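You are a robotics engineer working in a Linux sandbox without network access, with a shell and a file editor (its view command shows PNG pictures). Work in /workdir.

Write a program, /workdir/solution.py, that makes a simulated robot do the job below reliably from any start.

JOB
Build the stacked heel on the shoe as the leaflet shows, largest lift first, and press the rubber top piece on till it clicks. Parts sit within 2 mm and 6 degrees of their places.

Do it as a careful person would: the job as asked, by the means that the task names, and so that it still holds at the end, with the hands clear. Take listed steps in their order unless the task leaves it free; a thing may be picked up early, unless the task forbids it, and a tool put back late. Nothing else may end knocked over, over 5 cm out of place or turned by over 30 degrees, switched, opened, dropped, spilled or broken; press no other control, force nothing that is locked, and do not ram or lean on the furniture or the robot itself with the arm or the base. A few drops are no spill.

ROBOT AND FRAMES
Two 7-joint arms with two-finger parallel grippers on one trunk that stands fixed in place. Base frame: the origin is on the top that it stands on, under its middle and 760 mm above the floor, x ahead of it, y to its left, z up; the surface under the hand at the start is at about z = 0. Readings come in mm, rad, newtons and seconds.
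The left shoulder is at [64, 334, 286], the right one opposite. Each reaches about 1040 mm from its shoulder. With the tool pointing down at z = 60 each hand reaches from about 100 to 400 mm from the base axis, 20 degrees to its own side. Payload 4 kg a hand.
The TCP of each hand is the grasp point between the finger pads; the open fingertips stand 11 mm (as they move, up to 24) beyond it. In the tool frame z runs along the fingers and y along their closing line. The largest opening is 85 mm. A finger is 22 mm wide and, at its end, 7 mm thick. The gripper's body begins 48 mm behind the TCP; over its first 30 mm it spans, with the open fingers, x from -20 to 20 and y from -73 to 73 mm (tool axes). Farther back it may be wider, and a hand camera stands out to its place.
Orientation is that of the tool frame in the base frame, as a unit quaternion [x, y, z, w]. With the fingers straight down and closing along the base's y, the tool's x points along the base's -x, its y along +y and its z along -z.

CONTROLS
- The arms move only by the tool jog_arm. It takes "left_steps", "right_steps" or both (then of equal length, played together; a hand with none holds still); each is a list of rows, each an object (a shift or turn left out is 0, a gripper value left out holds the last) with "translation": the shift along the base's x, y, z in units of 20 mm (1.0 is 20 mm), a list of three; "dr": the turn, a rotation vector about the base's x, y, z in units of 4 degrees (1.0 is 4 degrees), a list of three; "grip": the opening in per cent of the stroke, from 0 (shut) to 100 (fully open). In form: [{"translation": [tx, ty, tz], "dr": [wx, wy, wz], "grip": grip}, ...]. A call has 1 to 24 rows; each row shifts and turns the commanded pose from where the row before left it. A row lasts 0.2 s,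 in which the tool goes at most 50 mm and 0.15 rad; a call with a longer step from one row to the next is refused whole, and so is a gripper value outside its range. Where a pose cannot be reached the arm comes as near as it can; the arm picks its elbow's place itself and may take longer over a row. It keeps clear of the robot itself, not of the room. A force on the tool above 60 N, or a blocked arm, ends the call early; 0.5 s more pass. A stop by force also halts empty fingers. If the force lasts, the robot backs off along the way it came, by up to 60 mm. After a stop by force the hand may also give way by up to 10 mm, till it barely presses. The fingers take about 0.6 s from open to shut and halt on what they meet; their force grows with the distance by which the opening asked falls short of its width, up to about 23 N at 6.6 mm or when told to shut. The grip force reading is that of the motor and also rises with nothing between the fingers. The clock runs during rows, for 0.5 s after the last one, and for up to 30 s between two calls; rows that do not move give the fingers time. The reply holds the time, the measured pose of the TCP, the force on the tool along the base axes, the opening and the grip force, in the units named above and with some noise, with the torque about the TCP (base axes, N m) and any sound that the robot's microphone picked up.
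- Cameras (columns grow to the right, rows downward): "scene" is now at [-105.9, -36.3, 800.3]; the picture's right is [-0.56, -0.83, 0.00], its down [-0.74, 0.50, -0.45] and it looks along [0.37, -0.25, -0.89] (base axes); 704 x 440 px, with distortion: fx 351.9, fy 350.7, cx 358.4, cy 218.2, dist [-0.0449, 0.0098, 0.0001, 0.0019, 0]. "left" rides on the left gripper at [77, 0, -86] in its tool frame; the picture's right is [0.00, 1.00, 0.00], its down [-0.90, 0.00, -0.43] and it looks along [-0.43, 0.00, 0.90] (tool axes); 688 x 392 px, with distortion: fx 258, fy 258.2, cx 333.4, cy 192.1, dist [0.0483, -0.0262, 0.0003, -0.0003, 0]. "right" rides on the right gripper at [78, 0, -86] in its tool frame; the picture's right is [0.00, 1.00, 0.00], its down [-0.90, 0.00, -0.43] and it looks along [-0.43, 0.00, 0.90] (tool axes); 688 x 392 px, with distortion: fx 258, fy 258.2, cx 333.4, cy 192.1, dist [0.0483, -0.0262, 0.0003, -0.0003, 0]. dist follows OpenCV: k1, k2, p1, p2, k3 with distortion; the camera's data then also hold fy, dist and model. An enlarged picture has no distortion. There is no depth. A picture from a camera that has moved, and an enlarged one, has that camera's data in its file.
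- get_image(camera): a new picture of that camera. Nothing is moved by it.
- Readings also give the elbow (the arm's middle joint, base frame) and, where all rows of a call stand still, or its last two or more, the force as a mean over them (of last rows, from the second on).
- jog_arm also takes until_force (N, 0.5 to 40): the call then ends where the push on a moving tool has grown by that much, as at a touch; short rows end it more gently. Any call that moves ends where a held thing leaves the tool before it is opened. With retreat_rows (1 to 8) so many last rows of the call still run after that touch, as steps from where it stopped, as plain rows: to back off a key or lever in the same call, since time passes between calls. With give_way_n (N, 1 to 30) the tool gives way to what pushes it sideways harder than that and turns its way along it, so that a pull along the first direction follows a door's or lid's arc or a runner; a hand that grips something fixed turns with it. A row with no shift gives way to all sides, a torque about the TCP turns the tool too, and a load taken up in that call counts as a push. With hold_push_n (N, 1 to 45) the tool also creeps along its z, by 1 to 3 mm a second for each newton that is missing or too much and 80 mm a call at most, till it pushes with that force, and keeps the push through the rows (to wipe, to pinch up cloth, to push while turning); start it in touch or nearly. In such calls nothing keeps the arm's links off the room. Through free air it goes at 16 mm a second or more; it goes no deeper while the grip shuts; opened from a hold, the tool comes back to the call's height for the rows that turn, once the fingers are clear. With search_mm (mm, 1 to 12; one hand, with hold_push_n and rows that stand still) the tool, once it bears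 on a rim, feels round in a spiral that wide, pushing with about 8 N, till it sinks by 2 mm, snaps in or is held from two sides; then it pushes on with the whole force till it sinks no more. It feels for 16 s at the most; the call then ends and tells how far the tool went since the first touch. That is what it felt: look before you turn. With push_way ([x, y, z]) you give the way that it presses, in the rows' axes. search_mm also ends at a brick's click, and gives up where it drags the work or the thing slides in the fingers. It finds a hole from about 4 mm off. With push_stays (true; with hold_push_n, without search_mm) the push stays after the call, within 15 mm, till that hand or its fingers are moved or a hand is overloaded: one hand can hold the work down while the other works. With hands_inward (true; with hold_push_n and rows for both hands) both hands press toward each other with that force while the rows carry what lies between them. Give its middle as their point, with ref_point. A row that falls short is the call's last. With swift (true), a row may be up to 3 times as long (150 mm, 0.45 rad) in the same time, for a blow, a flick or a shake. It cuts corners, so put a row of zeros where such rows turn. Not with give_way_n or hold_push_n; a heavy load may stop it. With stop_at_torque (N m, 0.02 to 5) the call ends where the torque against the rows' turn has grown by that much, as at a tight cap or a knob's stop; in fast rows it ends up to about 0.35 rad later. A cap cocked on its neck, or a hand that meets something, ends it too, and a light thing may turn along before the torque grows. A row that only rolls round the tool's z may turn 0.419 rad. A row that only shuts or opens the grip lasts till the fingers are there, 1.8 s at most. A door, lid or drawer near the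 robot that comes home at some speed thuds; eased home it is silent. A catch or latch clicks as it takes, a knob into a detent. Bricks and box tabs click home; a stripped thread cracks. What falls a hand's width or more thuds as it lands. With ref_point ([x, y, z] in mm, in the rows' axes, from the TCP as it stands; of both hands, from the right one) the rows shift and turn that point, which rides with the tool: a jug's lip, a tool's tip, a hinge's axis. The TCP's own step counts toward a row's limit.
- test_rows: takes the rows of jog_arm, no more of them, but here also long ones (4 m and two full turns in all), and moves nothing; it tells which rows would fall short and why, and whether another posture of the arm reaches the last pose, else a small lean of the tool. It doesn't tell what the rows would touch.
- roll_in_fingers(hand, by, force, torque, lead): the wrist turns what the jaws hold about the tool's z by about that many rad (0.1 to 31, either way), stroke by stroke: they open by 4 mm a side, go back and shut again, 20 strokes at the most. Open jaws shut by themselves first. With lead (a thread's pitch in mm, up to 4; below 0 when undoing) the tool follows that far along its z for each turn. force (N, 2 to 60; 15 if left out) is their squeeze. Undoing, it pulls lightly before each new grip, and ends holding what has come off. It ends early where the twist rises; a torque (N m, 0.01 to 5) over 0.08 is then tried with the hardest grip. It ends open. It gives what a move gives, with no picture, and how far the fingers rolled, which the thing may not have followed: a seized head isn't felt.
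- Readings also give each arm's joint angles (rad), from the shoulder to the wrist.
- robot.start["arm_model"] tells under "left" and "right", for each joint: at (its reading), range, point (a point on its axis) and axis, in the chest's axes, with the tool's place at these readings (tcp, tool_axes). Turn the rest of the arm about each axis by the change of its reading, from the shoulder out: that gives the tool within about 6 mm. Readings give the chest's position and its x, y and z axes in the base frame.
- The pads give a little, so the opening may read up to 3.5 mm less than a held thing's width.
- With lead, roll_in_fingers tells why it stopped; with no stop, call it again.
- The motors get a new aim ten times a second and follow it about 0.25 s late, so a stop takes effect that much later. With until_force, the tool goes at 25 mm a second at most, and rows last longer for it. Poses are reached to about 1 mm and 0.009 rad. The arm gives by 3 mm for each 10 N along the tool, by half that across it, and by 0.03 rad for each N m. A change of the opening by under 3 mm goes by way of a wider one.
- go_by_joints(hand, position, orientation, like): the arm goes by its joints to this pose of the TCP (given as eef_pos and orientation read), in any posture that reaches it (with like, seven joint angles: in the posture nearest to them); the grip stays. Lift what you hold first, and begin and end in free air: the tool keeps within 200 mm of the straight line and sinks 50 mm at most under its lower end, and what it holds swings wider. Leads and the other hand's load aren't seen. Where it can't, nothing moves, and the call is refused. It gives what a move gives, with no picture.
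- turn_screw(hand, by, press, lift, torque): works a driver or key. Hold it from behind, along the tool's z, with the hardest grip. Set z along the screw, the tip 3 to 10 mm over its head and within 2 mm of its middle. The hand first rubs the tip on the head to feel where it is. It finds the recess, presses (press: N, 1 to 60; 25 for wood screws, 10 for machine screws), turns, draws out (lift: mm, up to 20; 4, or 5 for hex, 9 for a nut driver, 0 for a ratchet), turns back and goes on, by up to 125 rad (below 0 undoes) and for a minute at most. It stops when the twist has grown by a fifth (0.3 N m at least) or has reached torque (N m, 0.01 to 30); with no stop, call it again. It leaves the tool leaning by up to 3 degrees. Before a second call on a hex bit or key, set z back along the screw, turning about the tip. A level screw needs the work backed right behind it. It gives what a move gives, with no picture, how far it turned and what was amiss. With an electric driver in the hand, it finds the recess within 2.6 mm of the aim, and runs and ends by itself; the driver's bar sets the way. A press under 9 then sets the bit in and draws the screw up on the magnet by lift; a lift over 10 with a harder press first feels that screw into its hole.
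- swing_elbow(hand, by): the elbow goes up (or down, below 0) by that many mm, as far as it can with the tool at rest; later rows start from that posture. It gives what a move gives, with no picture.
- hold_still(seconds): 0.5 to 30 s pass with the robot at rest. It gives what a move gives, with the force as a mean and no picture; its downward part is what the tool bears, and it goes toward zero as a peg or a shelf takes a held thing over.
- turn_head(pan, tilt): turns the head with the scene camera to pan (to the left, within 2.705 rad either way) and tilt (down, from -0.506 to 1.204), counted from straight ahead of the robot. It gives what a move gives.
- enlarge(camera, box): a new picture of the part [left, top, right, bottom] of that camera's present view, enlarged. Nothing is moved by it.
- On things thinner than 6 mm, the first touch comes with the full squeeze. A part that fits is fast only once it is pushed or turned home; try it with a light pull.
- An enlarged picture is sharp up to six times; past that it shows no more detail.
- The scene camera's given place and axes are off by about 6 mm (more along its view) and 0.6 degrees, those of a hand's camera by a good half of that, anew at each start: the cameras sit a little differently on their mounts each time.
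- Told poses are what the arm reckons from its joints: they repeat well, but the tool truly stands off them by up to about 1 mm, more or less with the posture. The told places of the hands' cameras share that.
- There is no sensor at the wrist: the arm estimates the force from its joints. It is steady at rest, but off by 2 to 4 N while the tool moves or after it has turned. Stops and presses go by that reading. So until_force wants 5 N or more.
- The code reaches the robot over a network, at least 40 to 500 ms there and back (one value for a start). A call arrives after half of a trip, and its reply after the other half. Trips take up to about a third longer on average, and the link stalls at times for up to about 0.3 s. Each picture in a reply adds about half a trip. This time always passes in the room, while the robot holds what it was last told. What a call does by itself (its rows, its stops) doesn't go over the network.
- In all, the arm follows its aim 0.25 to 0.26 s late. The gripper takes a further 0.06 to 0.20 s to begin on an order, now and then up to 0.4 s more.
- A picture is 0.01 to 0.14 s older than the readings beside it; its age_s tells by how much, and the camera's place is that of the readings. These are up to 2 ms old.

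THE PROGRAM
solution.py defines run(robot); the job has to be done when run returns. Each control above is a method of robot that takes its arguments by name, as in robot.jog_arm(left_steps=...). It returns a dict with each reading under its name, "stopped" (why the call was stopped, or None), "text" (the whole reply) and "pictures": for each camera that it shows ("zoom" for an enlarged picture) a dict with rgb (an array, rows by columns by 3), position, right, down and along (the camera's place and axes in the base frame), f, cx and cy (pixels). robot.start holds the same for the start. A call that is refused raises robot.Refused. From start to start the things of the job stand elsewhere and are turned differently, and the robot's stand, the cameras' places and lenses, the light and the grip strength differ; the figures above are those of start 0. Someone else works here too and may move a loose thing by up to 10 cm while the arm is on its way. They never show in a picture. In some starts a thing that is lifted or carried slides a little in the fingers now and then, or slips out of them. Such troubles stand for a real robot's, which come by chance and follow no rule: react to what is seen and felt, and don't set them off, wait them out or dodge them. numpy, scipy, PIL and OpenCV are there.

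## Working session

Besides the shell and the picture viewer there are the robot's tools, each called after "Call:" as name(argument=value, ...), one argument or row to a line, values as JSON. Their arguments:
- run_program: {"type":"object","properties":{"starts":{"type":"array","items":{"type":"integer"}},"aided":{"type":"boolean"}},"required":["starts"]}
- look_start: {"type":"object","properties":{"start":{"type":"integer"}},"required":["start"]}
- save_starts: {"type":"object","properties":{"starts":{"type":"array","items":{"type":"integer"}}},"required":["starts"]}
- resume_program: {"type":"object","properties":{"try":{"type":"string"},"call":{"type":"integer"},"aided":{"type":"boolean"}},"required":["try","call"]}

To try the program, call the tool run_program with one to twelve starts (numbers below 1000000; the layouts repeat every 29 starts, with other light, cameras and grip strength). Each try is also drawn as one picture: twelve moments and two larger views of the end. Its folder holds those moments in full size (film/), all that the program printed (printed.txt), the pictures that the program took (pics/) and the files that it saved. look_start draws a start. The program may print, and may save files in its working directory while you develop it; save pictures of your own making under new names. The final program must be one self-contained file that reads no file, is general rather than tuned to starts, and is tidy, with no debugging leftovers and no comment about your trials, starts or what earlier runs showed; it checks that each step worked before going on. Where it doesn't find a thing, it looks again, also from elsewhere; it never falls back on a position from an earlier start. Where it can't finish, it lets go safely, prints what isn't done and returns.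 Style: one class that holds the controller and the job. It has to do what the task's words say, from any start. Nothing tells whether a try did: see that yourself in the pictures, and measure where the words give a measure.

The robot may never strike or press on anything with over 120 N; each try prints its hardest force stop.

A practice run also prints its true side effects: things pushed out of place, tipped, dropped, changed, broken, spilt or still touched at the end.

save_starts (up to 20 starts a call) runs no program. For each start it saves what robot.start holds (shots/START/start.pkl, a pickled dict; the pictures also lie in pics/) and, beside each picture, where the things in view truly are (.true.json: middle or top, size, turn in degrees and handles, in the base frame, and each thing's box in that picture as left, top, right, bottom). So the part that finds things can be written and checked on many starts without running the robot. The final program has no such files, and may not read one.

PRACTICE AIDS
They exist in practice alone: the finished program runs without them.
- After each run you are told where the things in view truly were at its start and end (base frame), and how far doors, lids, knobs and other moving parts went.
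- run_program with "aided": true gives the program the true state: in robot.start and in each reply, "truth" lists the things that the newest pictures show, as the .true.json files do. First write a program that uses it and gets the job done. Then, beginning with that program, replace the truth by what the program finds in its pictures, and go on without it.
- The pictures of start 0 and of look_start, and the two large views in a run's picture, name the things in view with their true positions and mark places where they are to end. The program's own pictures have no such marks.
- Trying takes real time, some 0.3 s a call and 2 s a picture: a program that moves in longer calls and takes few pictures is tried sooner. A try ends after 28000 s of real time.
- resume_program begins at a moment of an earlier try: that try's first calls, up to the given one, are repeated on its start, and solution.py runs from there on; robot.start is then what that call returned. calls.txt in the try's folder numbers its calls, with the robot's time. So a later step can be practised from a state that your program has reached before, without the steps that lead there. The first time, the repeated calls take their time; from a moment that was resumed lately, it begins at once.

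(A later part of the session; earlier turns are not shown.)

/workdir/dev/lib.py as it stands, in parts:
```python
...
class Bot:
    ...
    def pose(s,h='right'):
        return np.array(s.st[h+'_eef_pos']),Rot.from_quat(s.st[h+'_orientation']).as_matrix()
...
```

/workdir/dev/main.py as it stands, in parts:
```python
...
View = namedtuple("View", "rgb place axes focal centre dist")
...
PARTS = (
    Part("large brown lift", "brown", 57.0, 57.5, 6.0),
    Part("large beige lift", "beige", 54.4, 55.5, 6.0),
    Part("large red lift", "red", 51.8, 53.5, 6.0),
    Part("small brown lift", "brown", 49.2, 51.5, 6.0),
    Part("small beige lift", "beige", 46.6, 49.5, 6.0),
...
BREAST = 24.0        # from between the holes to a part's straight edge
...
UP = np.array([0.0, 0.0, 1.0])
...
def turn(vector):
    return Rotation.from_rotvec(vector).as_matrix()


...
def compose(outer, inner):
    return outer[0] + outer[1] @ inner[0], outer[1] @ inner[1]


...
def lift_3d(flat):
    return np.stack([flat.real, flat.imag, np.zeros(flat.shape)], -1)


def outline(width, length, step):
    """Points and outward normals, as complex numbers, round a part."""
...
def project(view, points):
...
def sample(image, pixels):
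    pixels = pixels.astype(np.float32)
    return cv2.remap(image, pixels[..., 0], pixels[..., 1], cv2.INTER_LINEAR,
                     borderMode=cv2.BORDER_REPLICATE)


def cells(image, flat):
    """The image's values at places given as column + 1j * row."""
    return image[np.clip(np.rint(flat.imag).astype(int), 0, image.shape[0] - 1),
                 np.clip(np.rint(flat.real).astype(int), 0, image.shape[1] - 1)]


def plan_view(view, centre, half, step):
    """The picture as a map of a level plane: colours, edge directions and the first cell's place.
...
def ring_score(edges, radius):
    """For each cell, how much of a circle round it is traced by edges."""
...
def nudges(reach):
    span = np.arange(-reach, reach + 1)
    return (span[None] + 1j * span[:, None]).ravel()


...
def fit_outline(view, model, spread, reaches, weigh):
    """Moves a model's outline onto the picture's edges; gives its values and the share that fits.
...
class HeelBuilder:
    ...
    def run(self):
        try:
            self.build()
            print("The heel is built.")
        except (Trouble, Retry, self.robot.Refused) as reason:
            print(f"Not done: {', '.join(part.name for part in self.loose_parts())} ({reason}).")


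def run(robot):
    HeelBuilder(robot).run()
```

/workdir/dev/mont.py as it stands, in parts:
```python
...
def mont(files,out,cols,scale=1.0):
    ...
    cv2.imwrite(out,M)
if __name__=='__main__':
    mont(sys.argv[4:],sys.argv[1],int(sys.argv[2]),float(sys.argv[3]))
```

```bash
cd /workdir && cut -c1-260 runs/008_start0/log.txt | grep -v "^  #.*enlarge" | sed -e 's/ q=\[[^]]*\]//' | head -130
```

```text
  #1 jog_arm  t=3.6 p=[64.6, -802.0, 303.9] F=[0.2, 0.1, -0.1] w=85.2/0.0
  #2 go_by_joints  t=9.0 p=[310.2, -400.0, 329.8] F=[-0.5, -0.4, 1.5] w=85.2/0.1
calibrate_camera() -> True
  #4 get_image  view2
find_heel(view2, [281.47, -401.32, 26.0], (290, 540), [155.0, 156.0, 147.0]) -> <[226.5, -330.8, 120.0] [0.0, 0.0, 0.0]>
find_shapes(view2, [281.47, -401.32, 26.0], (290, 540), [155.0, 156.0, 147.0]) -> ((0.93, beige, 47.00, <[130.7, -204.8, 26.0] [0.0, 0.0, -12.0]>), (0.88, red, 51.00, <[167.8, -28.0, 26.0] [0.0, 0.0, -12.0]>), (0.87, beige, 55.00, <[143.4, -603.3, 26.0] [0.0, 
find_shapes(view3, [130.73, -204.8, 26.0], (55, 55), [155.0, 156.0, 147.0], 0.50) -> ((0.91, beige, 48.00, <[131.7, -204.8, 26.0] [0.0, 0.0, -12.0]>))
fit_part(view3, small beige lift, <[136.1, -210.6, 38.0] [0.0, 0.0, -12.0]>, (8, 8, 15, 0.02, 0.02, 4), 3) -> (<[123.5, -194.8, 8.7] [-0.0, 0.0, -11.7]>, 0.84)
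find_shapes(view4, [167.78, -28.02, 26.0], (55, 55), [155.0, 156.0, 147.0], 0.50) -> ((0.91, red, 53.00, <[168.1, -26.8, 26.0] [0.0, 0.0, -12.0]>))
fit_part(view4, large red lift, <[170.7, -35.3, 35.3] [0.0, 0.0, -12.0]>, (8, 8, 15, 0.02, 0.02, 4), 3) -> (<[167.9, -28.1, 27.3] [-0.0, 0.0, -11.7]>, 0.80)
find_shapes(view5, [143.45, -603.34, 26.0], (55, 55), [155.0, 156.0, 147.0], 0.50) -> ((0.87, beige, 56.00, <[144.3, -602.8, 26.0] [0.0, 0.0, -24.0]>))
fit_part(view5, large beige lift, <[148.2, -597.0, 37.7] [0.0, 0.0, -24.0]>, (8, 8, 15, 0.02, 0.02, 4), 3) -> (<[141.9, -605.4, 22.2] [0.0, 0.0, -24.7]>, 0.96)
find_shapes(view6, [152.41, -119.58, 26.0], (55, 55), [155.0, 156.0, 147.0], 0.50) -> ((0.94, brown, 57.00, <[149.3, -115.6, 26.0] [0.0, 0.0, -12.0]>))
fit_part(view6, large brown lift, <[149.3, -115.6, 26.0] [0.0, 0.0, -12.0]>, (8, 8, 15, 0.02, 0.02, 4), 3) -> (<[140.8, -97.4, 2.0] [-0.0, -0.0, -11.5]>, 0.77)
find_shapes(view7, [181.58, -522.26, 26.0], (55, 55), [155.0, 156.0, 147.0], 0.50) -> ((0.69, red, 47.00, <[182.7, -522.1, 26.0] [0.0, 0.0, -21.0]>))
fit_part(view7, large red lift, <[172.7, -534.4, -16.0] [0.0, 0.0, -21.0]>, (8, 8, 15, 0.02, 0.02, 4), 3) -> (<[169.8, -538.8, -29.9] [0.0, 0.0, -24.5]>, 0.52)
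fit_part(view7, small red lift, <[189.0, -514.4, 52.2] [0.0, 0.0, -21.0]>, (8, 8, 15, 0.02, 0.02, 4), 3) -> (<[179.9, -522.3, 24.8] [0.0, 0.0, -24.7]>, 0.93)
find_shapes(view8, [330.85, -501.14, 26.0], (55, 55), [155.0, 156.0, 147.0], 0.50) -> ((0.92, black, 43.00, <[324.6, -497.1, 26.0] [0.0, 0.0, 3.0]>))
fit_part(view8, rubber top piece, <[323.0, -493.5, 41.3] [0.0, 0.0, 3.0]>, (8, 8, 15, 0.02, 0.02, 4), 3) -> (<[324.0, -497.5, 28.5] [0.0, 0.0, 4.3]>, 0.75)
find_shapes(view9, [224.4, -446.83, 26.0], (55, 55), [155.0, 156.0, 147.0], 0.50) -> ((0.80, brown, 50.00, <[218.2, -440.6, 26.0] [0.0, 0.0, -24.0]>))
fit_part(view9, small brown lift, <[219.3, -440.0, 32.6] [0.0, 0.0, -24.0]>, (8, 8, 15, 0.02, 0.02, 4), 3) -> (<[217.6, -440.6, 24.7] [-0.0, -0.0, -25.0]>, 0.98)
  #12 go_by_joints  t=22.7 p=[261.2, -331.1, 219.7] F=[0.8, 1.3, 2.3] w=85.2/0.1
  #13 jog_arm  t=23.8 p=[261.0, -331.2, 164.3] F=[-1.3, 0.8, 0.3] w=85.2/0.2
find_pins(view10, <[226.5, -330.8, 120.0] [0.0, 0.0, 0.0]>, 9) -> <[224.7, -329.7, 119.2] [0.0, 0.0, 0.0]>
plan_grasps(large brown lift, <[140.8, -97.4, 2.0] [-0.0, -0.0, -11.5]>, <[224.7, -329.7, 84.2] [0.0, 0.0, 0.0]>) -> ((90, 40), (90, 45), (90, 50))
  #15 jog_arm  t=25.8 p=[261.2, -331.1, 215.8] F=[0.2, 0.3, -0.4] w=85.2/0.2
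  #16 go_by_joints  t=29.1 p=[136.8, -91.7, 215.3] F=[1.9, -0.6, 1.3] w=85.2/0.0
  #17 test_rows every row is in reach
in_reach(<[137.1, -91.8, 19.3] [-180.0, -40.0, -101.5]>, <[137.1, -91.8, 170.0] [-180.0, -40.0, -101.5]>, <[219.9, -325.0, 170.0] [-180.0, -40.0, -90.0]>, <[219.9, -325.0, 101.5] [-180.0, -40.0, -90.0]>) -> True
approach(large brown lift) -> (90, 40)
find_shapes(view11, [140.78, -97.35, 2.05], (55, 55), [155.0, 156.0, 147.0], 0.50) -> ((0.70, brown, 62.00, <[152.5, -121.2, 2.0] [0.0, 0.0, -12.0]>))
fit_part(view11, large brown lift, <[151.4, -118.9, 28.2] [0.0, 0.0, -12.0]>, (8, 8, 15, 0.02, 0.02, 4), 3) -> (<[150.0, -118.6, 25.5] [-0.0, -0.0, -11.9]>, 0.86)
look_again(large brown lift, 55) -> 23.56
pick raised Retry('it has been moved')
set_on raised Retry('it has been moved')
  #19 jog_arm  t=31.0 p=[137.1, -91.9, 215.3] F=[1.4, -0.5, 1.0] w=85.2/0.2
plan_grasps(large brown lift, <[150.0, -118.6, 25.5] [-0.0, -0.0, -11.9]>, <[224.7, -329.7, 84.2] [0.0, 0.0, 0.0]>) -> ((0, 25), (0, 30), (0, 20), (0, 35), (0, 15))
  #20 go_by_joints  t=47.9 p=[161.6, -121.1, 214.7] F=[-0.3, 0.5, -0.6] w=85.2/0.0
  #21 test_rows every row is in reach
in_reach(<[162.1, -121.2, 38.2] [-180.0, -25.0, 168.1]>, <[162.1, -121.2, 170.0] [-180.0, -25.0, 168.1]>, <[237.0, -329.7, 170.0] [180.0, -25.0, 180.0]>, <[237.0, -329.7, 97.0] [180.0, -25.0, 180.0]>) -> True
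approach(large brown lift) -> (0, 25)
find_shapes(view12, [150.04, -118.65, 25.47], (55, 55), [155.0, 156.0, 147.0], 0.50) -> ((0.82, brown, 57.00, <[149.9, -117.7, 25.5] [0.0, 0.0, -12.0]>))
fit_part(view12, large brown lift, <[149.9, -117.7, 25.5] [0.0, 0.0, -12.0]>, (8, 8, 15, 0.02, 0.02, 4), 3) -> (<[150.2, -117.4, 25.4] [-0.0, -0.0, -11.7]>, 0.94)
look_again(large brown lift, 55) -> 1.43
  #23 jog_arm  t=50.3 p=[161.6, -121.2, 214.7] F=[-0.5, 0.4, -1.1] w=73.2/0.1
  #24 jog_arm  t=52.1 p=[162.1, -120.7, 62.7] F=[-0.4, 0.4, 0.6] w=73.2/0.0
find_shapes(view13, [150.21, -117.42, 25.41], (45, 45), [155.0, 156.0, 147.0], 0.50) -> ((0.59, brown, 61.00, <[153.2, -120.2, 25.4] [0.0, 0.0, -12.0]>))
fit_part(view13, large brown lift, <[151.9, -119.9, 34.9] [0.0, 0.0, -12.0]>, (8, 8, 15, 0.02, 0.02, 4), 3) -> (<[150.5, -118.0, 25.4] [-0.0, -0.0, -11.8]>, 0.92)
fit_part(view13, small brown lift, <[149.3, -119.3, 53.4] [0.0, 0.0, -12.0]>, (8, 8, 15, 0.02, 0.02, 4), 3) -> (<[147.0, -117.5, 45.7] [-0.0, -0.0, -11.9]>, 0.77)
look_again(large brown lift, 45) -> 0.82
  #26 jog_arm {'until_force': 8} t=54.7 p=[162.9, -120.7, 38.2] F=[0.1, -0.2, -0.3] w=73.2/0.0
  #27 jog_arm  t=56.4 p=[162.9, -120.7, 38.3] F=[-0.2, 0.2, -0.2] w=56.8/22.7
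      TRUE large brown heel lift ([146.0, -117.0, 23.0], -102.0, 1)
  #28 jog_arm  t=57.5 p=[163.1, -120.6, 58.4] F=[0.5, -0.4, -3.1] w=56.8/22.6
      TRUE large brown heel lift ([146.0, -117.0, 43.0], -102.0, 1)
pick(large brown lift) -> ((0, 25), <[12.4, 0.0, 12.8] [180.0, -25.0, 180.0]>)
  #29 jog_arm  t=61.5 p=[295.1, -329.7, 156.1] F=[-0.7, 0.6, 0.2] w=56.8/22.9
      TRUE large brown heel lift ([278.0, -330.0, 141.0], -90.0, 1)
find_pins(view14, <[224.7, -329.7, 119.2] [0.0, 0.0, 0.0]>, 3) -> <[224.6, -329.9, 120.0] [0.0, 0.0, 0.3]>
  #31 jog_arm  t=63.3 p=[236.6, -329.4, 151.5] F=[1.2, -0.3, -1.9] w=56.8/22.4
      TRUE large brown heel lift ([220.0, -329.0, 136.0], -90.0, 1)
fit_part(view15, large brown lift, <[224.5, -329.3, 138.3] [-0.1, -0.1, 0.1]>, [5.0, 1.0, 5.0, 0.3, 6.3, 1.3], 8, fn) -> (<[224.1, -329.2, 137.8] [0.1, -2.3, -0.2]>, 0.76)
measure_hold(large brown lift, <[12.4, 0.0, 12.8] [180.0, -25.0, 180.0]>) -> <[13.2, 0.0, 12.7] [-179.8, -27.2, -179.8]>
  #33 jog_arm  t=64.9 p=[237.8, -329.6, 141.5] F=[-0.8, 0.6, 0.9] w=56.8/22.9
      TRUE large brown heel lift ([220.0, -330.0, 127.0], -90.0, 3)
  #34 jog_arm {'until_force': 6} t=67.1 p=[238.1, -329.7, 135.6] F=[0.4, -0.4, 0.2] w=56.8/23.5
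      TRUE large brown heel lift ([220.0, -330.0, 121.0], -90.0, 2)
  #35 jog_arm {'until_force': 10} t=69.7 p=[237.9, -329.7, 103.2] F=[2.5, -1.8, -1.9] w=56.8/22.7
      TRUE large brown heel lift ([220.0, -330.0, 89.0], -90.0, 3)
thread(large brown lift, <[13.2, 0.0, 12.7] [-179.8, -27.2, -179.8]>) -> True
  #36 jog_arm  t=70.9 p=[237.9, -329.7, 103.2] F=[2.1, -1.3, -1.1] w=70.9/0.0
      TRUE large brown heel lift ([220.0, -330.0, 81.0], -90.0, 0)
  #37 jog_arm  t=72.5 p=[237.9, -329.7, 165.6] F=[-0.3, -0.9, -2.6] w=70.9/0.0
  #38 jog_arm  t=73.7 p=[237.9, -329.7, 165.2] F=[0.7, -1.0, -2.5] w=84.8/0.0
fit_part(view16, large brown lift, <[224.6, -329.9, 85.0] [0.0, 0.0, 0.3]>, (2, 2, 8, 2, 2, 3), 5) -> (<[224.4, -328.8, 83.5] [-5.8, -3.9, -0.8]>, 0.94)
check_seat(large brown lift) -> (1.08, -1.42, 7.05)
set_on(large brown lift) -> None
plan_grasps(large beige lift, <[141.9, -605.4, 22.2] [0.0, 0.0, -24.7]>, <[224.6, -329.9, 91.0] [0.0, 0.0, 0.3]>) -> ((0, 25), (0, 30), (0, 35), (0, 20), (0, 15))
  #40 jog_arm  t=75.7 p=[237.4, -329.1, 215.0] F=[0.9, -1.5, -1.8] w=84.8/0.3
  #41 go_by_joints  t=92.8 p=[153.6, -611.0, 215.2] F=[1.8, 0.2, -0.5] w=84.8/0.1
  #42 test_rows every row is in reach
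in_reach(<[153.4, -610.7, 35.4] [180.0, -25.0, 155.3]>, <[153.4, -610.7, 170.0] [180.0, -25.0, 155.3]>, <[237.2, -329.8, 170.0] [-180.0, -25.0, -179.7]>, <[237.2, -329.8, 104.2] [-180.0, -25.0, -179.7]>) -> True
approach(large beige lift) -> (0, 25)
find_shapes(view17, [141.92, -605.41, 22.16], (55, 55), [155.0, 156.0, 147.0], 0.50) -> ((0.95, beige, 55.00, <[144.0, -604.7, 22.2] [0.0, 0.0, -24.0]>))
fit_part(view17, large beige lift, <[143.8, -604.7, 25.4] [0.0, 0.0, -24.0]>, (8, 8, 15, 0.02, 0.02, 4), 3) -> (<[143.4, -604.7, 25.5] [-0.0, -0.0, -24.7]>, 1.00)
look_again(large beige lift, 55) -> 1.64
  #44 jog_arm  t=95.1 p=[153.6, -611.0, 215.2] F=[1.6, 0.0, -0.3] w=70.9/0.1
  #45 jog_arm  t=96.9 p=[154.7, -609.9, 62.8] F=[0.8, -0.7, 0.7] w=70.9/0.1
find_shapes(view18, [143.37, -604.72, 25.46], (45, 45), [155.0, 156.0, 147.0], 0.50) -> ((0.89, beige, 55.00, <[143.4, -605.5, 25.5] [0.0, 0.0, -24.0]>))
fit_part(view18, large beige lift, <[143.3, -605.5, 27.0] [0.0, 0.0, -24.0]>, (8, 8, 15, 0.02, 0.02, 4), 3) -> (<[143.4, -605.5, 26.0] [0.0, -0.0, -24.7]>, 1.00)
fit_part(view18, small beige lift, <[141.0, -604.5, 47.6] [0.0, 0.0, -24.0]>, (8, 8, 15, 0.02, 0.02, 4), 3) -> (<[139.1, -603.8, 42.3] [-0.0, 0.0, -24.8]>, 0.59)
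look_again(large beige lift, 45) -> 0.76
  #47 jog_arm {'until_force': 8} t=99.5 p=[154.6, -610.2, 38.8] F=[-0.2, 0.8, -0.8] w=70.9/0.1
  #48 jog_arm  t=101.4 p=[154.7, -610.3, 39.1] F=[-0.8, 0.4, -1.4] w=54.3/22.8
      TRUE large beige heel lift ([141.0, -604.0, 23.0], -115.0, 2)
  #49 jog_arm  t=102.9 p=[155.2, -610.1, 59.1] F=[-0.5, 0.7, -1.2] w=54.3/22.1
      TRUE large beige heel lift ([141.0, -604.0, 43.0], -115.0, 2)
pick(large beige lift) -> ((0, 25), <[12.6, 0.0, 13.3] [180.0, -25.0, 180.0]>)
  #50 jog_arm  t=107.4 p=[295.3, -329.9, 157.7] F=[0.6, 0.3, -1.3] w=54.3/23.1
      TRUE large beige heel lift ([280.0, -330.0, 142.0], -90.0, 2)
      TRUE large beige heel lift ([280.0, -330.0, 141.0], -90.0, 2)
find_pins(view19, <[224.6, -329.9, 120.0] [0.0, 0.0, 0.3]>, 3) -> <[224.8, -329.8, 120.0] [0.0, 0.0, -0.0]>
  #52 jog_arm  t=109.1 p=[237.7, -330.0, 151.4] F=[0.8, 1.2, 0.0] w=54.3/22.6
      TRUE large beige heel lift ([223.0, -330.0, 136.0], -90.0, 2)
      TRUE large beige heel lift ([222.0, -330.0, 135.0], -90.0, 2)
fit_part(view20, large beige lift, <[224.8, -330.0, 137.9] [-0.1, -0.2, 0.0]>, [5.0, 1.0, 5.0, 0.3, 6.3, 1.3], 8, fn) -> (<[225.2, -329.8, 137.4] [1.0, -3.4, 0.3]>, 0.83)
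measure_hold(large beige lift, <[12.6, 0.0, 13.3] [180.0, -25.0, 180.0]>) -> <[12.9, -0.1, 13.1] [-178.8, -28.2, 179.2]>
  #54 jog_arm  t=110.7 p=[237.3, -329.7, 141.8] F=[0.4, 1.5, -0.4] w=54.3/22.9
      TRUE large beige heel lift ([221.0, -330.0, 127.0], -91.0, 3)
fit_part(view21, large beige lift, <[224.6, -329.5, 129.0] [-0.2, -0.1, 0.1]>, [4.98, 1.0, 4.93, 0.33, 6.3, 1.41], 8, fn) -> (<[224.9, -329.6, 129.2] [0.3, 3.7, -0.5]>, 0.82)
measure_hold(large beige lift, <[12.9, -0.1, 13.1] [-178.8, -28.2, 179.2]>) -> <[11.7, 0.2, 13.7] [-178.3, -24.4, 179.5]>
  #56 jog_arm  t=112.1 p=[236.3, -329.4, 142.0] F=[-0.4, 0.4, -1.0] w=54.3/22.5
      TRUE large beige heel lift ([221.0, -330.0, 126.0], -90.0, 1)
  #57 jog_arm {'until_force': 6} t=114.3 p=[236.4, -329.3, 136.4] F=[0.7, 1.1, 0.1] w=54.3/23.0
      TRUE large beige heel lift ([221.0, -330.0, 121.0], -90.0, 1)
  #58 jog_arm {'until_force': 10} t=116.4 p=[236.5, -329.4, 108.6] F=[0.5, -0.8, 0.0] w=54.3/22.5
      TRUE large beige heel lift ([221.0, -330.0, 93.0], -90.0, 1)
thread(large beige lift, <[11.7, 0.2, 13.7] [-178.3, -24.4, 179.5]>) -> True
  #59 jog_arm  t=117.6 p=[236.5, -329.4, 108.7] F=[0.3, -0.7, -0.1] w=68.4/0.1
      TRUE large beige heel lift ([221.0, -330.0, 87.0], -90.0, 0)
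  #60 jog_arm  t=119.0 p=[235.9, -330.2, 165.3] F=[0.4, -0.7, -1.4] w=68.4/0.1
  #61 jog_arm  t=120.2 p=[236.0, -330.3, 165.3] F=[-0.2, -1.6, -0.8] w=85.2/0.0
fit_part(view22, large beige lift, <[224.8, -329.8, 91.0] [0.0, 0.0, -0.0]>, (2, 2, 8, 2, 2, 3), 5) -> (<[224.1, -329.7, 89.6] [-0.4, -2.3, -0.4]>, 1.00)
check_seat(large beige lift) -> (0.79, -1.31, 2.36)
set_on(large beige lift) -> None
plan_grasps(large red lift, <[167.9, -28.1, 27.3] [-0.0, 0.0, -11.7]>, <[224.8, -329.8, 97.0] [0.0, 0.0, -0.0]>) -> ((0, 25), (0, 30), (0, 20), (0, 35), (0, 15))
  #63 jog_arm  t=122.0 p=[236.8, -330.0, 215.3] F=[0.3, 0.0, -1.3] w=85.2/0.1
  #64 go_by_joints  t=138.4 p=[180.0, -30.7, 214.5] F=[1.0, -1.4, -2.6] w=85.2/0.0
  #65 test_rows every row is in reach
in_reach(<[180.4, -30.7, 41.1] [-180.0, -25.0, 168.3]>, <[180.4, -30.7, 170.0] [-180.0, -25.0, 168.3]>, <[237.7, -329.8, 170.0] [180.0, -25.0, 180.0]>, <[237.7, -329.8, 110.7] [180.0, -25.0, 180.0]>) -> True
```

View /workdir/runs/008_start0/film.png

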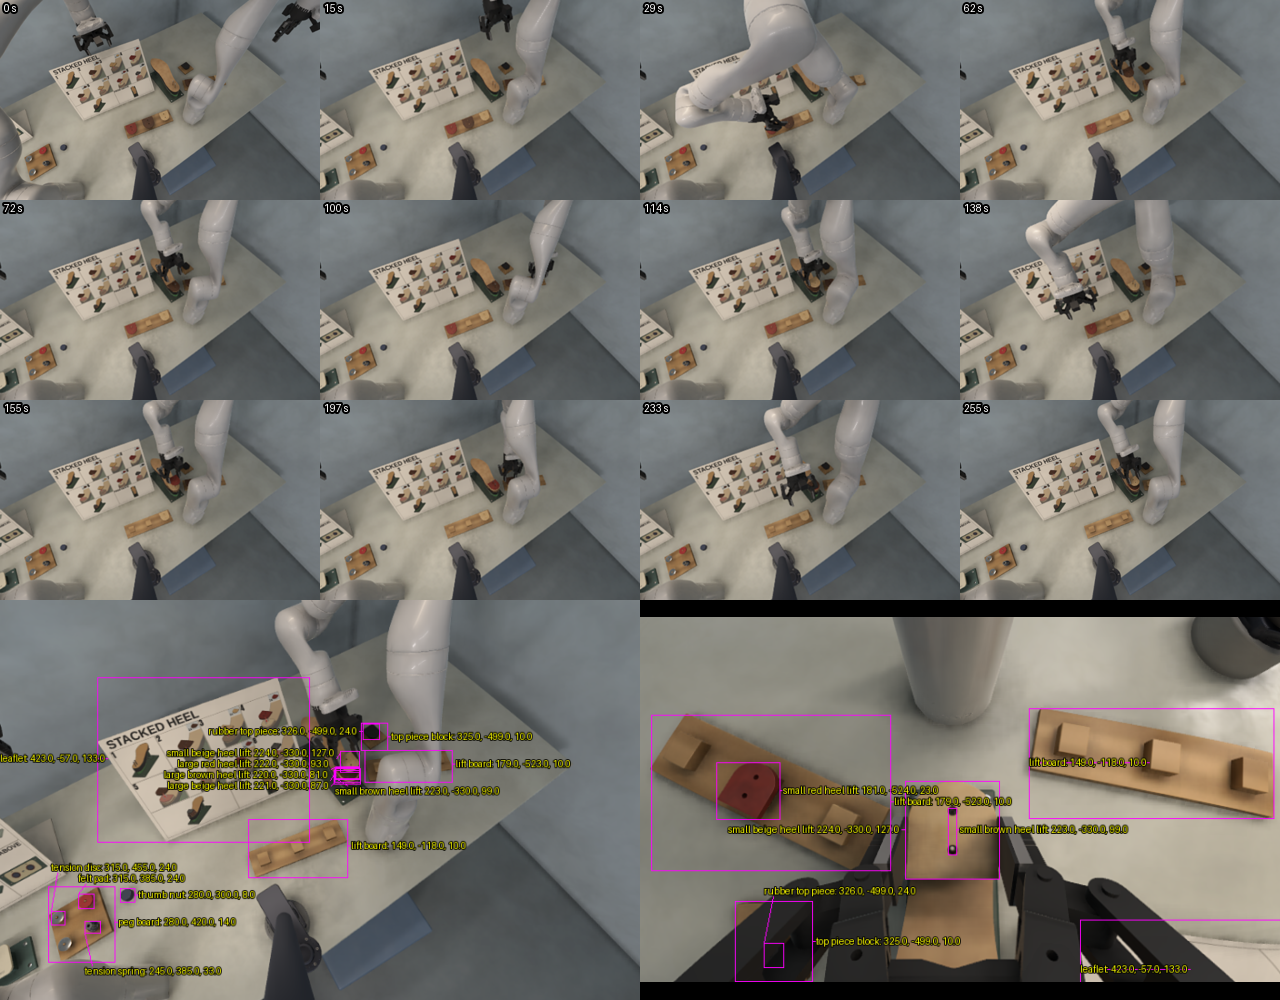

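```bash
cd /workdir && cut -c1-230 runs/008_start0/log.txt | grep -v "^  #.*enlarge" | sed -e 's/ q=\[[^]]*\]//' | tail -n +131 | grep -E "measure_hold|8, fn|check_seat|2, 2, 3|find_pins|TRUE.*12[67]" ; tail -1 runs/008_start0/log.txt
```

```text
find_pins(view25, <[224.8, -329.8, 120.0] [0.0, 0.0, -0.0]>, 3) -> <[224.7, -329.7, 120.0] [0.0, 0.0, -0.0]>
fit_part(view26, large red lift, <[224.3, -329.9, 137.6] [0.0, -0.2, 0.0]>, [5.0, 1.0, 5.0, 0.3, 6.3, 1.3], 8, fn) -> (<[224.7, -329.8, 136.4] [0.3, -2.2, 0.0]>, 0.76)
measure_hold(large red lift, <[12.8, 0.0, 13.8] [180.0, -25.0, 180.0]>) -> <[13.0, -0.1, 14.5] [-179.7, -27.0, 179.8]>
fit_part(view27, large red lift, <[224.8, -329.5, 128.9] [-0.1, -0.4, 0.0]>, [5.0, 1.0, 4.98, 0.3, 6.3, 1.33], 8, fn) -> (<[225.1, -329.7, 130.1] [0.1, 4.0, 0.1]>, 0.79)
measure_hold(large red lift, <[13.0, -0.1, 14.5] [-179.7, -27.0, 179.8]>) -> <[11.6, 0.1, 14.2] [-179.5, -22.6, 179.7]>
      TRUE large red heel lift ([222.0, -330.0, 126.0], -90.0, 2)
      TRUE large red heel lift ([223.0, -330.0, 126.0], -90.0, 2)
fit_part(view28, large red lift, <[225.4, -330.0, 128.8] [-0.3, 0.2, 0.1]>, [4.99, 1.0, 4.97, 0.32, 6.3, 1.35], 8, fn) -> (<[225.1, -330.0, 128.6] [0.2, -2.8, 0.3]>, 0.84)
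measure_hold(large red lift, <[11.6, 0.1, 14.2] [-179.5, -22.6, 179.7]>) -> <[12.6, 0.1, 13.8] [-178.9, -25.6, 179.2]>
      TRUE large red heel lift ([223.0, -330.0, 126.0], -91.0, 1)
fit_part(view29, large red lift, <[224.7, -329.7, 97.0] [0.0, 0.0, -0.0]>, (2, 2, 8, 2, 2, 3), 5) -> (<[224.2, -330.1, 97.1] [-0.7, 2.3, 0.1]>, 0.97)
check_seat(large red lift) -> (0.65, 0.13, 2.38)
find_pins(view32, <[224.7, -329.7, 120.0] [0.0, 0.0, -0.0]>, 3) -> <[224.7, -329.8, 120.0] [0.0, 0.0, -0.0]>
fit_part(view33, small brown lift, <[224.9, -330.0, 137.8] [-0.1, 0.1, -0.2]>, [5.0, 1.0, 5.0, 0.3, 6.3, 1.3], 8, fn) -> (<[224.8, -329.6, 136.5] [-0.3, -1.6, -0.5]>, 0.72)
measure_hold(small brown lift, <[13.0, 0.0, 14.2] [180.0, -25.0, 180.0]>) -> <[13.5, -0.3, 15.1] [179.7, -26.7, -179.6]>
fit_part(view34, small brown lift, <[224.6, -330.1, 129.0] [-0.3, -0.0, 0.0]>, [4.98, 1.0, 4.98, 0.33, 6.3, 1.32], 8, fn) -> (<[224.8, -330.1, 129.0] [0.2, 1.7, 0.4]>, 0.75)
measure_hold(small brown lift, <[13.5, -0.3, 15.1] [179.7, -26.7, -179.6]>) -> <[12.9, -0.3, 15.5] [-179.8, -25.0, 179.9]>
fit_part(view35, small brown lift, <[224.7, -329.8, 103.0] [0.0, 0.0, -0.0]>, (2, 2, 8, 2, 2, 3), 5) -> (<[225.0, -329.5, 103.9] [-1.8, 4.5, -0.4]>, 0.91)
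check_seat(small brown lift) -> (0.39, 0.99, 4.86)
find_pins(view38, <[224.7, -329.8, 120.0] [0.0, 0.0, -0.0]>, 3) -> <[224.8, -329.7, 120.0] [0.0, 0.0, -0.0]>
fit_part(view39, small beige lift, <[224.1, -329.2, 138.4] [0.3, 0.1, -0.2]>, [5.0, 1.0, 5.0, 0.3, 6.3, 1.3], 8, fn) -> (<[225.3, -328.9, 138.1] [0.2, 6.9, -0.5]>, 0.78)
measure_hold(small beige lift, <[14.2, 0.0, 14.4] [180.0, -35.0, 180.0]>) -> <[11.2, -0.2, 16.1] [179.9, -28.2, -179.6]>
      TRUE small beige heel lift ([224.0, -330.0, 126.0], -90.0, 7)
fit_part(view40, small beige lift, <[224.7, -329.4, 128.7] [0.1, -0.2, -0.1]>, [4.98, 1.0, 5.0, 0.34, 6.3, 1.31], 8, fn) -> (<[224.0, -329.2, 128.5] [0.3, -9.7, 0.1]>, 0.70)
measure_hold(small beige lift, <[11.2, -0.2, 16.1] [179.9, -28.2, -179.6]>) -> <[14.5, -0.4, 14.1] [-179.9, -37.8, -180.0]>
      TRUE small beige heel lift ([224.0, -330.0, 126.0], -90.0, 3)
fit_part(view41, small beige lift, <[224.4, -329.8, 128.9] [0.3, -0.0, 0.0]>, [4.99, 1.0, 4.99, 0.31, 6.3, 1.31], 8, fn) -> (<[224.9, -330.0, 128.7] [0.1, 7.9, -0.1]>, 0.79)
measure_hold(small beige lift, <[14.5, -0.4, 14.1] [-179.9, -37.8, -180.0]>) -> <[11.8, -0.2, 16.0] [-180.0, -29.9, -179.7]>
      TRUE small beige heel lift ([224.0, -330.0, 126.0], -90.0, 5)
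fit_part(view42, small beige lift, <[224.7, -329.8, 128.7] [-0.1, 0.0, -0.0]>, [4.98, 1.0, 5.0, 0.33, 6.3, 1.3], 8, fn) -> (<[224.2, -329.8, 127.9] [0.2, -4.7, 0.1]>, 0.78)
measure_hold(small beige lift, <[11.8, -0.2, 16.0] [-180.0, -29.9, -179.7]>) -> <[13.6, -0.1, 15.7] [-179.7, -34.7, -180.0]>
      TRUE small beige heel lift ([224.0, -330.0, 127.0], -90.0, 0)
mount_error <[-1.6, 4.6, 3.7] [0.0, 0.0, -0.1]> real 206 cpu 14
```

```bash
cd /workdir && cat > dev/vw.py <<'E'
import sys,pickle,glob,numpy as np,cv2
sys.path.insert(0,'/workdir/dev')
from mont import mont
def load(run):
    d=sorted(glob.glob('/workdir/runs/%s*'%run))[0] if not run.startswith('/') else run
    return pickle.load(open(d+'/views.pkl','rb'))
if __name__=='__main__':
    V=load(sys.argv[1]);cols=int(sys.argv[2]);size=int(sys.argv[3])
    ims=[]
    for i in map(int,sys.argv[4:]):
        im=V[i]['v'][0][...,::-1];s=size/max(im.shape[:2]);im=cv2.resize(im,None,fx=s,fy=s,interpolation=cv2.INTER_AREA)
        cv2.putText(im,str(i),(3,15),0,0.5,(255,255,0),1);ims.append(im)
    mont(ims,'/workdir/dev/m1.png',cols,1)
E
cat dev/mont.py; python dev/vw.py 008 3 420 15 16 20 21 22 41
```

```text
import sys,cv2,numpy as np
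def mont(files,out,cols,scale=1.0):
    ims=[]
    for f in files:
        im=cv2.imread(f) if isinstance(f,str) else f
        im=cv2.resize(im,None,fx=scale,fy=scale,interpolation=cv2.INTER_AREA if scale<1 else cv2.INTER_CUBIC)
        if isinstance(f,str): cv2.putText(im,f[-40:],(3,14),0,0.45,(0,255,255),1)
        ims.append(im)
    h=max(i.shape[0] for i in ims);w=max(i.shape[1] for i in ims)
    rows=(len(ims)+cols-1)//cols
    M=np.zeros((rows*h,cols*w,3),np.uint8)
    for k,i in enumerate(ims):
        M[k//cols*h:k//cols*h+i.shape[0],k%cols*w:k%cols*w+i.shape[1]]=i
    cv2.imwrite(out,M)
if __name__=='__main__':
    mont(sys.argv[4:],sys.argv[1],int(sys.argv[2]),float(sys.argv[3]))
```

View /workdir/dev/m1.png

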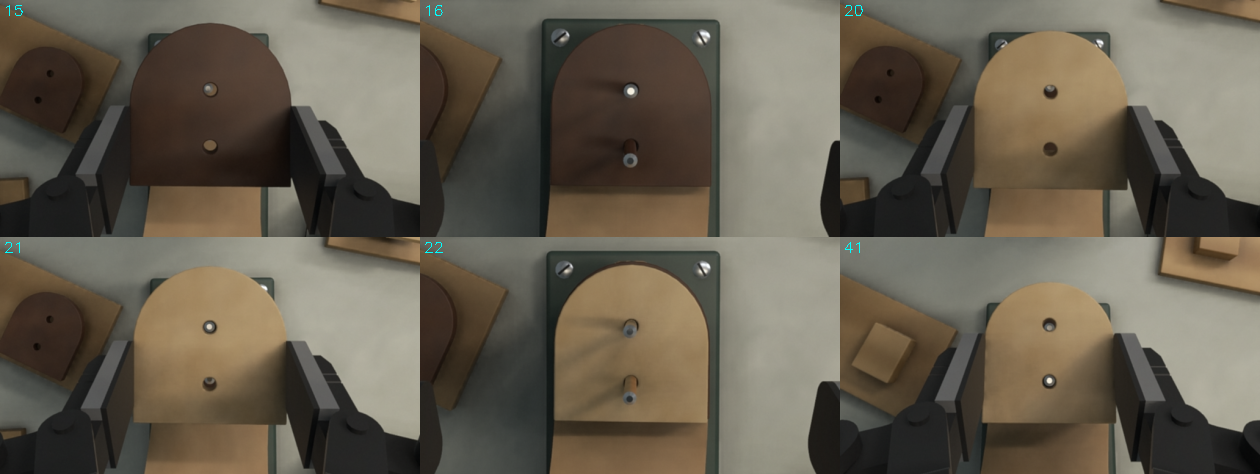

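```bash
cd /workdir && python dev/vw.py 008 2 800 40 6 && python - <<'E'
import sys;sys.path.insert(0,'dev')
from vw import *
V=load('008')
for i in (3,6,40,41): print(V[i]['v'][0].shape,V[i]['v'][1],V[i]['v'][3])
print(V[40]['truth'][:3])
E
```

```text
(389, 688, 3) [ 281.37392549 -401.31860605  436.88648529] [1451.2 1451.2]
(389, 688, 3) [ 281.37408753 -401.31814979  436.88648604] [1455.2 1455.2]
(389, 688, 3) [ 212.48092384 -331.1937358   253.45052105] [571.1 571.1]
(389, 688, 3) [ 234.14857203 -331.79925879  253.96738034] [571.7 571.7]
[{'name': 'large brown heel lift', 'centre': [220.0, -330.0, 81.0], 'size': [57.0, 58.0, 6.0], 'yaw': -90.0, 'tilt': 0, 'foot_top_z': [78.0, 84.0]}, {'name': 'large beige heel lift', 'centre': [221.0, -330.0, 87.0], 'size': [54.0, 55.0, 6.0], 'yaw': -90.0, 'tilt': 0, 'foot_top_z': [84.0, 90.0]}, {'name': 'large red heel lift', 'centre': [222.0, -330.0, 93.0], 'size': [52.0, 54.0, 6.0], 'yaw': -90.0, 'tilt': 0, 'foot_top_z': [90.0, 96.0]}]
```

View /workdir/dev/m1.png

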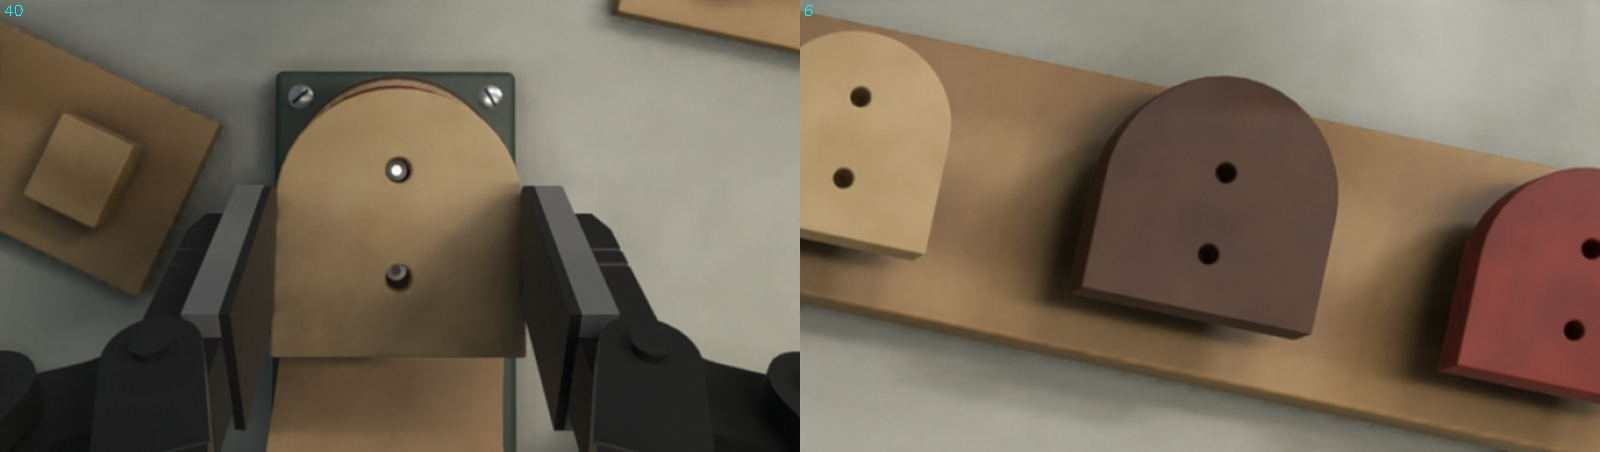

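```bash
cd /workdir && cat > dev/strip.py <<'E'
import sys;sys.path.insert(0,'/workdir/dev')
from vw import *
import main as M
from main import *
def view(d): v=d['v'];return View(v[0].astype(np.float32),*v[1:])
def P(p,e): return np.array(p,float),Rotation.from_euler('xyz',e,degrees=True).as_matrix()
def fp(x): return '<%s %s>'%(np.round(x[0],1).tolist(),np.round(Rotation.from_matrix(x[1]).as_euler('xyz',degrees=True),1).tolist())
def strip(v,part,pose,r=3,z=0):
    pts,n=(lift_3d(f) for f in outline(part.width,part.length,0.15))
    o=np.arange(-r,r+.01,0.05)
    g=pts[None]+n[None]*o[:,None,None]+[0,0,z]
    im=sample(v.rgb,project(v,g@pose[1].T+pose[0])).clip(0,255).astype(np.uint8)[...,::-1].copy()
    im[len(o)//2,::8]=(255,255,0);return im
E
python - <<'E'
import sys;sys.path.insert(0,'/workdir/dev')
from strip import *
V=load('008')
ims=[]
for i,k,p,e in [(39,4,[225.3, -328.9, 138.1],[0.2, 6.9, -0.5]),(39,4,[225.0, -328.9, 138.1],[0.2, 0, -0.5]),(41,4,[224.9, -330.0, 128.7],[0.1, 7.9, -0.1]),(15,0,[224.1, -329.2, 137.8],[0.1, -2.3, -0.2]),(20,1,[225.2, -329.8, 137.4],[1.0, -3.4, 0.3]),(26,2,[224.7, -329.8, 136.4],[0.3, -2.2, 0.0])]:
    ims.append(strip(view(V[i]),PARTS[k],P(p,e)))
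mont(ims,'dev/m1.png',1,1)
E
```

```text
(no output)
```

View /workdir/dev/m1.png

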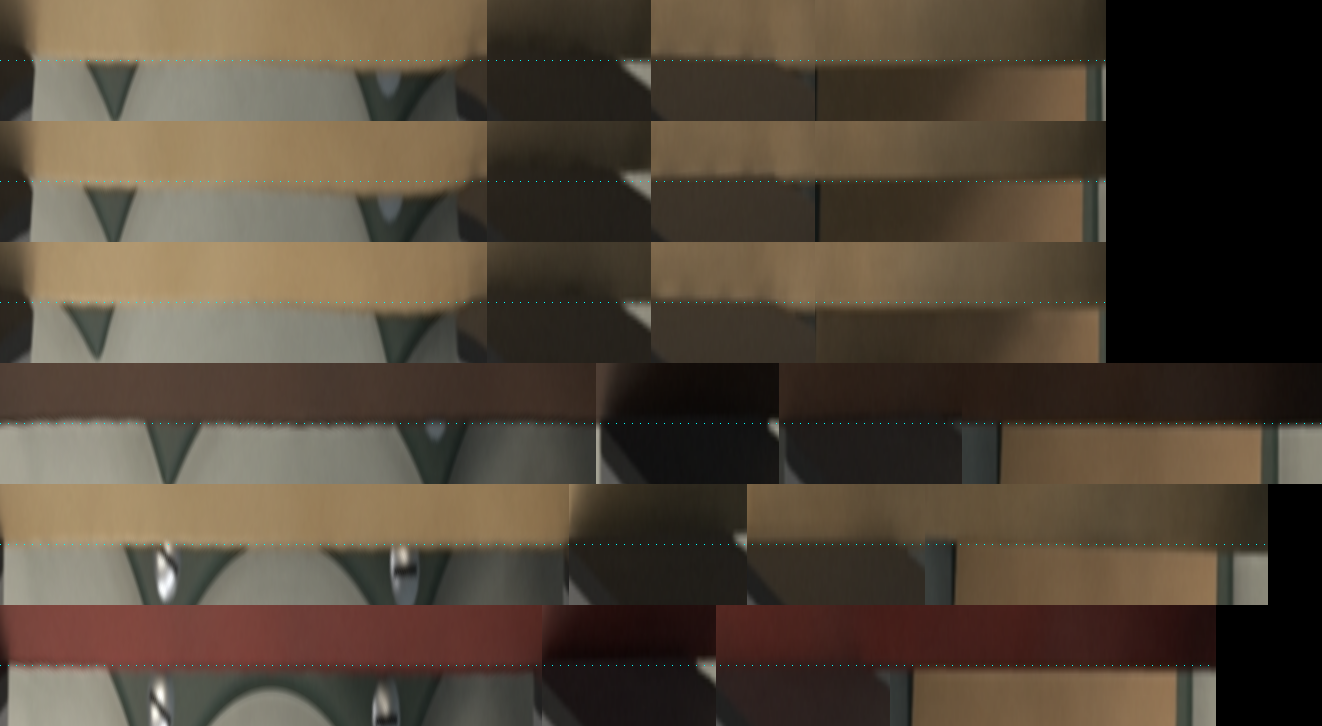

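```bash
cd /workdir && cat > dev/shape.py <<'E'
import sys;sys.path.insert(0,'/workdir/dev')
from strip import *
def fit_shape(v,part,guess,ret=False):
    t=np.linspace(.5*np.pi,1.5*np.pi,80);s=np.linspace(0.05,.93,25);f=np.linspace(-.93,.93,45)
    def model(x):
        r=(part.width+x[3])/2;L=part.length+x[4];a=part.width/2+x[5];m=BREAST-L+a
        side=m+s*(BREAST-m)
        p=np.r_[m+a*np.cos(t)+1j*r*np.sin(t),side+1j*(r+s*x[6]),side-1j*(r+s*x[6]),BREAST+1j*f*r]
        n=np.r_[np.exp(1j*t),0*s+1j,0*s-1j,0*f+1]
        p,n=lift_3d(p),lift_3d(n)
        pl,ax=compose(guess,(np.r_[x[:2],0],turn(np.radians(x[2])*UP)))
        eye=(v.place-guess[0])@guess[1]
        p[((eye-p)*n).sum(1)>0,2]=-part.thick
        return p@ax.T+pl,n@ax.T,np.cross(UP,n)@ax.T
    x,sh=fit_outline(v,model,(2,2,2,2,2,4,1),(1.5,1,1),lambda a,b:1)
    pose=compose(guess,(np.r_[x[:2],0],turn(np.radians(x[2])*UP)))
    im,ed,c=plan_view(v,pose[0],(18,18),0.1)
    H=[]
    for sg in(-1,1):
        best=(0,)
        for r in np.arange(2.2,3.0,.1):
            sc=ring_score(ed,r/.1);g=(pose[0]+sg*10*pose[1][:,0]-c)/.1
            q=complex(*np.rint(g[:2]))+nudges(12);k=cells(sc,q).argmax()
            if cells(sc,q[k])>best[0]: best=(cells(sc,q[k]),r,*((c+lift_3d(q[k]*.1)-pose[0])@pose[1])[:2])
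        H.append(np.round(np.array(best,float),2).tolist())
    if ret: return [part.width+x[3],part.length+x[4],part.width/2+x[5],x[6],sh],H
    print(part.name,'W %.2f L %.2f a %.2f taper %.2f share %.2f'%(part.width+x[3],part.length+x[4],part.width/2+x[5],x[6],sh),fp(pose),H,np.round((v.place-pose[0])@pose[1]))
E
grep -E "fit_part\(view(24|31|37)" runs/008_start0/log.txt | cut -c1-200; python - <<'E'
import sys;sys.path.insert(0,'/workdir/dev')
from shape import *
import re
V=load('008')
for l in open('runs/008_start0/log.txt'):
    m=re.match(r'fit_part\(view(\d+), ([a-z ]+),.*-> \(<(\[.*?\]) (\[.*?\])>, ([\d.]+)',l)
    if not m: continue
    i=int(m[1]);k=[p.name for p in PARTS].index(m[2]);p=eval(m[3]);e=eval(m[4])
    if i<10 or 'fn' in l: continue
    z=26 if p[2]<60 else 84+6*k
    if abs(z-p[2])>3: continue
    print(i,end=' ');fit_shape(view(V[i]),PARTS[k],P([*p[:2],z],[0,0,e[2]]))
E
```

```text
fit_part(view24, large red lift, <[168.2, -29.9, 27.8] [0.0, 0.0, -12.0]>, (8, 8, 15, 0.02, 0.02, 4), 3) -> (<[168.5, -30.1, 26.0] [0.0, -0.0, -11.8]>, 0.98)
fit_part(view24, small red lift, <[165.9, -29.4, 49.8] [0.0, 0.0, -12.0]>, (8, 8, 15, 0.02, 0.02, 4), 3) -> (<[164.5, -29.2, 47.6] [0.0, 0.0, -11.7]>, 0.74)
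fit_part(view31, small brown lift, <[218.2, -441.8, 29.0] [0.0, 0.0, -24.0]>, (8, 8, 15, 0.02, 0.02, 4), 3) -> (<[218.6, -441.7, 26.2] [-0.0, 0.0, -24.8]>, 0.94)
fit_part(view37, small beige lift, <[131.2, -206.2, 25.6] [0.0, 0.0, -12.0]>, (8, 8, 15, 0.02, 0.02, 4), 3) -> (<[131.7, -206.1, 26.5] [-0.0, 0.0, -11.6]>, 1.00)
11 large brown lift W 57.11 L 57.63 a 30.04 taper -0.06 share 0.90 <[150.0, -118.6, 26.0] [0.0, 0.0, -11.8]> [[0.84, 2.7, -10.02, 0.04], [0.85, 2.7, 9.9, 0.03]] [-17.  23. 301.]
12 large brown lift W 57.02 L 57.57 a 29.71 taper -0.02 share 0.95 <[150.1, -117.4, 26.0] [0.0, 0.0, -11.7]> [[0.84, 2.7, -10.12, 0.05], [0.83, 2.7, 9.9, 0.0]] [-17.  -2. 296.]
13 large brown lift W 56.88 L 57.45 a 29.59 taper -0.03 share 0.93 <[150.4, -118.0, 26.0] [0.0, 0.0, -11.8]> [[0.88, 2.7, -10.02, 0.05], [0.87, 2.6, 9.9, 0.02]] [-17.  -1. 144.]
16 large brown lift W 56.66 L 57.57 a 30.07 taper 0.23 share 0.99 <[224.5, -329.3, 84.0] [0.0, 0.0, -0.4]> [[0.96, 2.5, -9.6, -0.36], [0.6, 2.7, 9.8, -0.04]] [-11.  -2. 190.]
17 large beige lift W 54.19 L 55.57 a 27.64 taper 0.03 share 1.00 <[143.3, -604.7, 26.0] [0.0, 0.0, -24.8]> [[0.97, 2.3, -10.02, 0.0], [0.96, 2.4, 10.02, -0.0]] [-17.  -3. 296.]
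18 large beige lift W 54.21 L 55.68 a 27.57 taper 0.13 share 1.00 <[143.4, -605.5, 26.0] [0.0, 0.0, -24.7]> [[0.96, 2.4, -10.11, -0.03], [0.96, 2.4, 10.02, -0.01]] [-17.  -1. 144.]
22 large beige lift W 54.39 L 55.53 a 27.76 taper 0.07 share 1.00 <[224.2, -329.7, 90.0] [0.0, 0.0, -0.4]> [[0.65, 2.8, -9.7, -0.07], [0.62, 2.9, 10.3, -0.02]] [-18.   1. 182.]
23 large red lift W 51.90 L 53.86 a 26.21 taper 0.04 share 0.95 <[168.9, -29.2, 26.0] [0.0, 0.0, -11.8]> [[0.89, 2.6, -10.14, 0.13], [0.88, 2.6, 9.88, 0.12]] [-17.  -0. 296.]
24 large red lift W 51.60 L 53.62 a 25.60 taper -0.05 share 1.00 <[168.6, -30.1, 26.0] [0.0, 0.0, -11.8]> [[0.91, 2.6, -10.0, -0.04], [0.88, 2.6, 10.0, 0.04]] [-16.  -0. 147.]
29 large red lift W 52.86 L 55.14 a 27.11 taper 0.01 share 1.00 <[224.2, -329.8, 96.0] [0.0, 0.0, -0.0]> [[0.94, 2.4, -9.0, -0.41], [0.56, 2.2, 9.5, -0.19]] [-15.   1. 177.]
30 small brown lift W 48.68 L 51.93 a 24.38 taper -0.04 share 0.98 <[219.1, -440.9, 26.0] [0.0, 0.0, -24.7]> [[0.85, 2.7, -10.21, -0.29], [0.87, 2.7, 9.74, -0.36]] [-18.  -2. 296.]
31 small brown lift W 49.12 L 51.57 a 23.76 taper -0.07 share 0.89 <[218.8, -441.7, 26.0] [0.0, 0.0, -24.8]> [[0.9, 2.7, -9.93, 0.03], [0.9, 2.7, 10.02, 0.01]] [-17.  -0. 147.]
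35 small brown lift W 50.99 L 55.04 a 26.18 taper 0.05 share 0.98 <[224.9, -329.6, 102.0] [0.0, 0.0, -0.1]> [[0.96, 2.3, -9.5, 0.18], [0.48, 2.9, 10.2, -0.08]] [-16.  -2. 171.]
36 small beige lift W 46.48 L 49.81 a 22.14 taper -0.02 share 1.00 <[131.5, -205.4, 26.0] [0.0, 0.0, -11.9]> [[0.97, 2.3, -10.0, -0.06], [0.97, 2.3, 10.0, 0.06]] [ -8.   8. 300.]
37 small beige lift W 46.30 L 49.73 a 21.97 taper 0.05 share 1.00 <[131.8, -206.1, 26.0] [0.0, 0.0, -11.8]> [[0.97, 2.4, -10.0, -0.04], [0.96, 2.4, 10.0, 0.04]] [  3.  -0. 152.]
```

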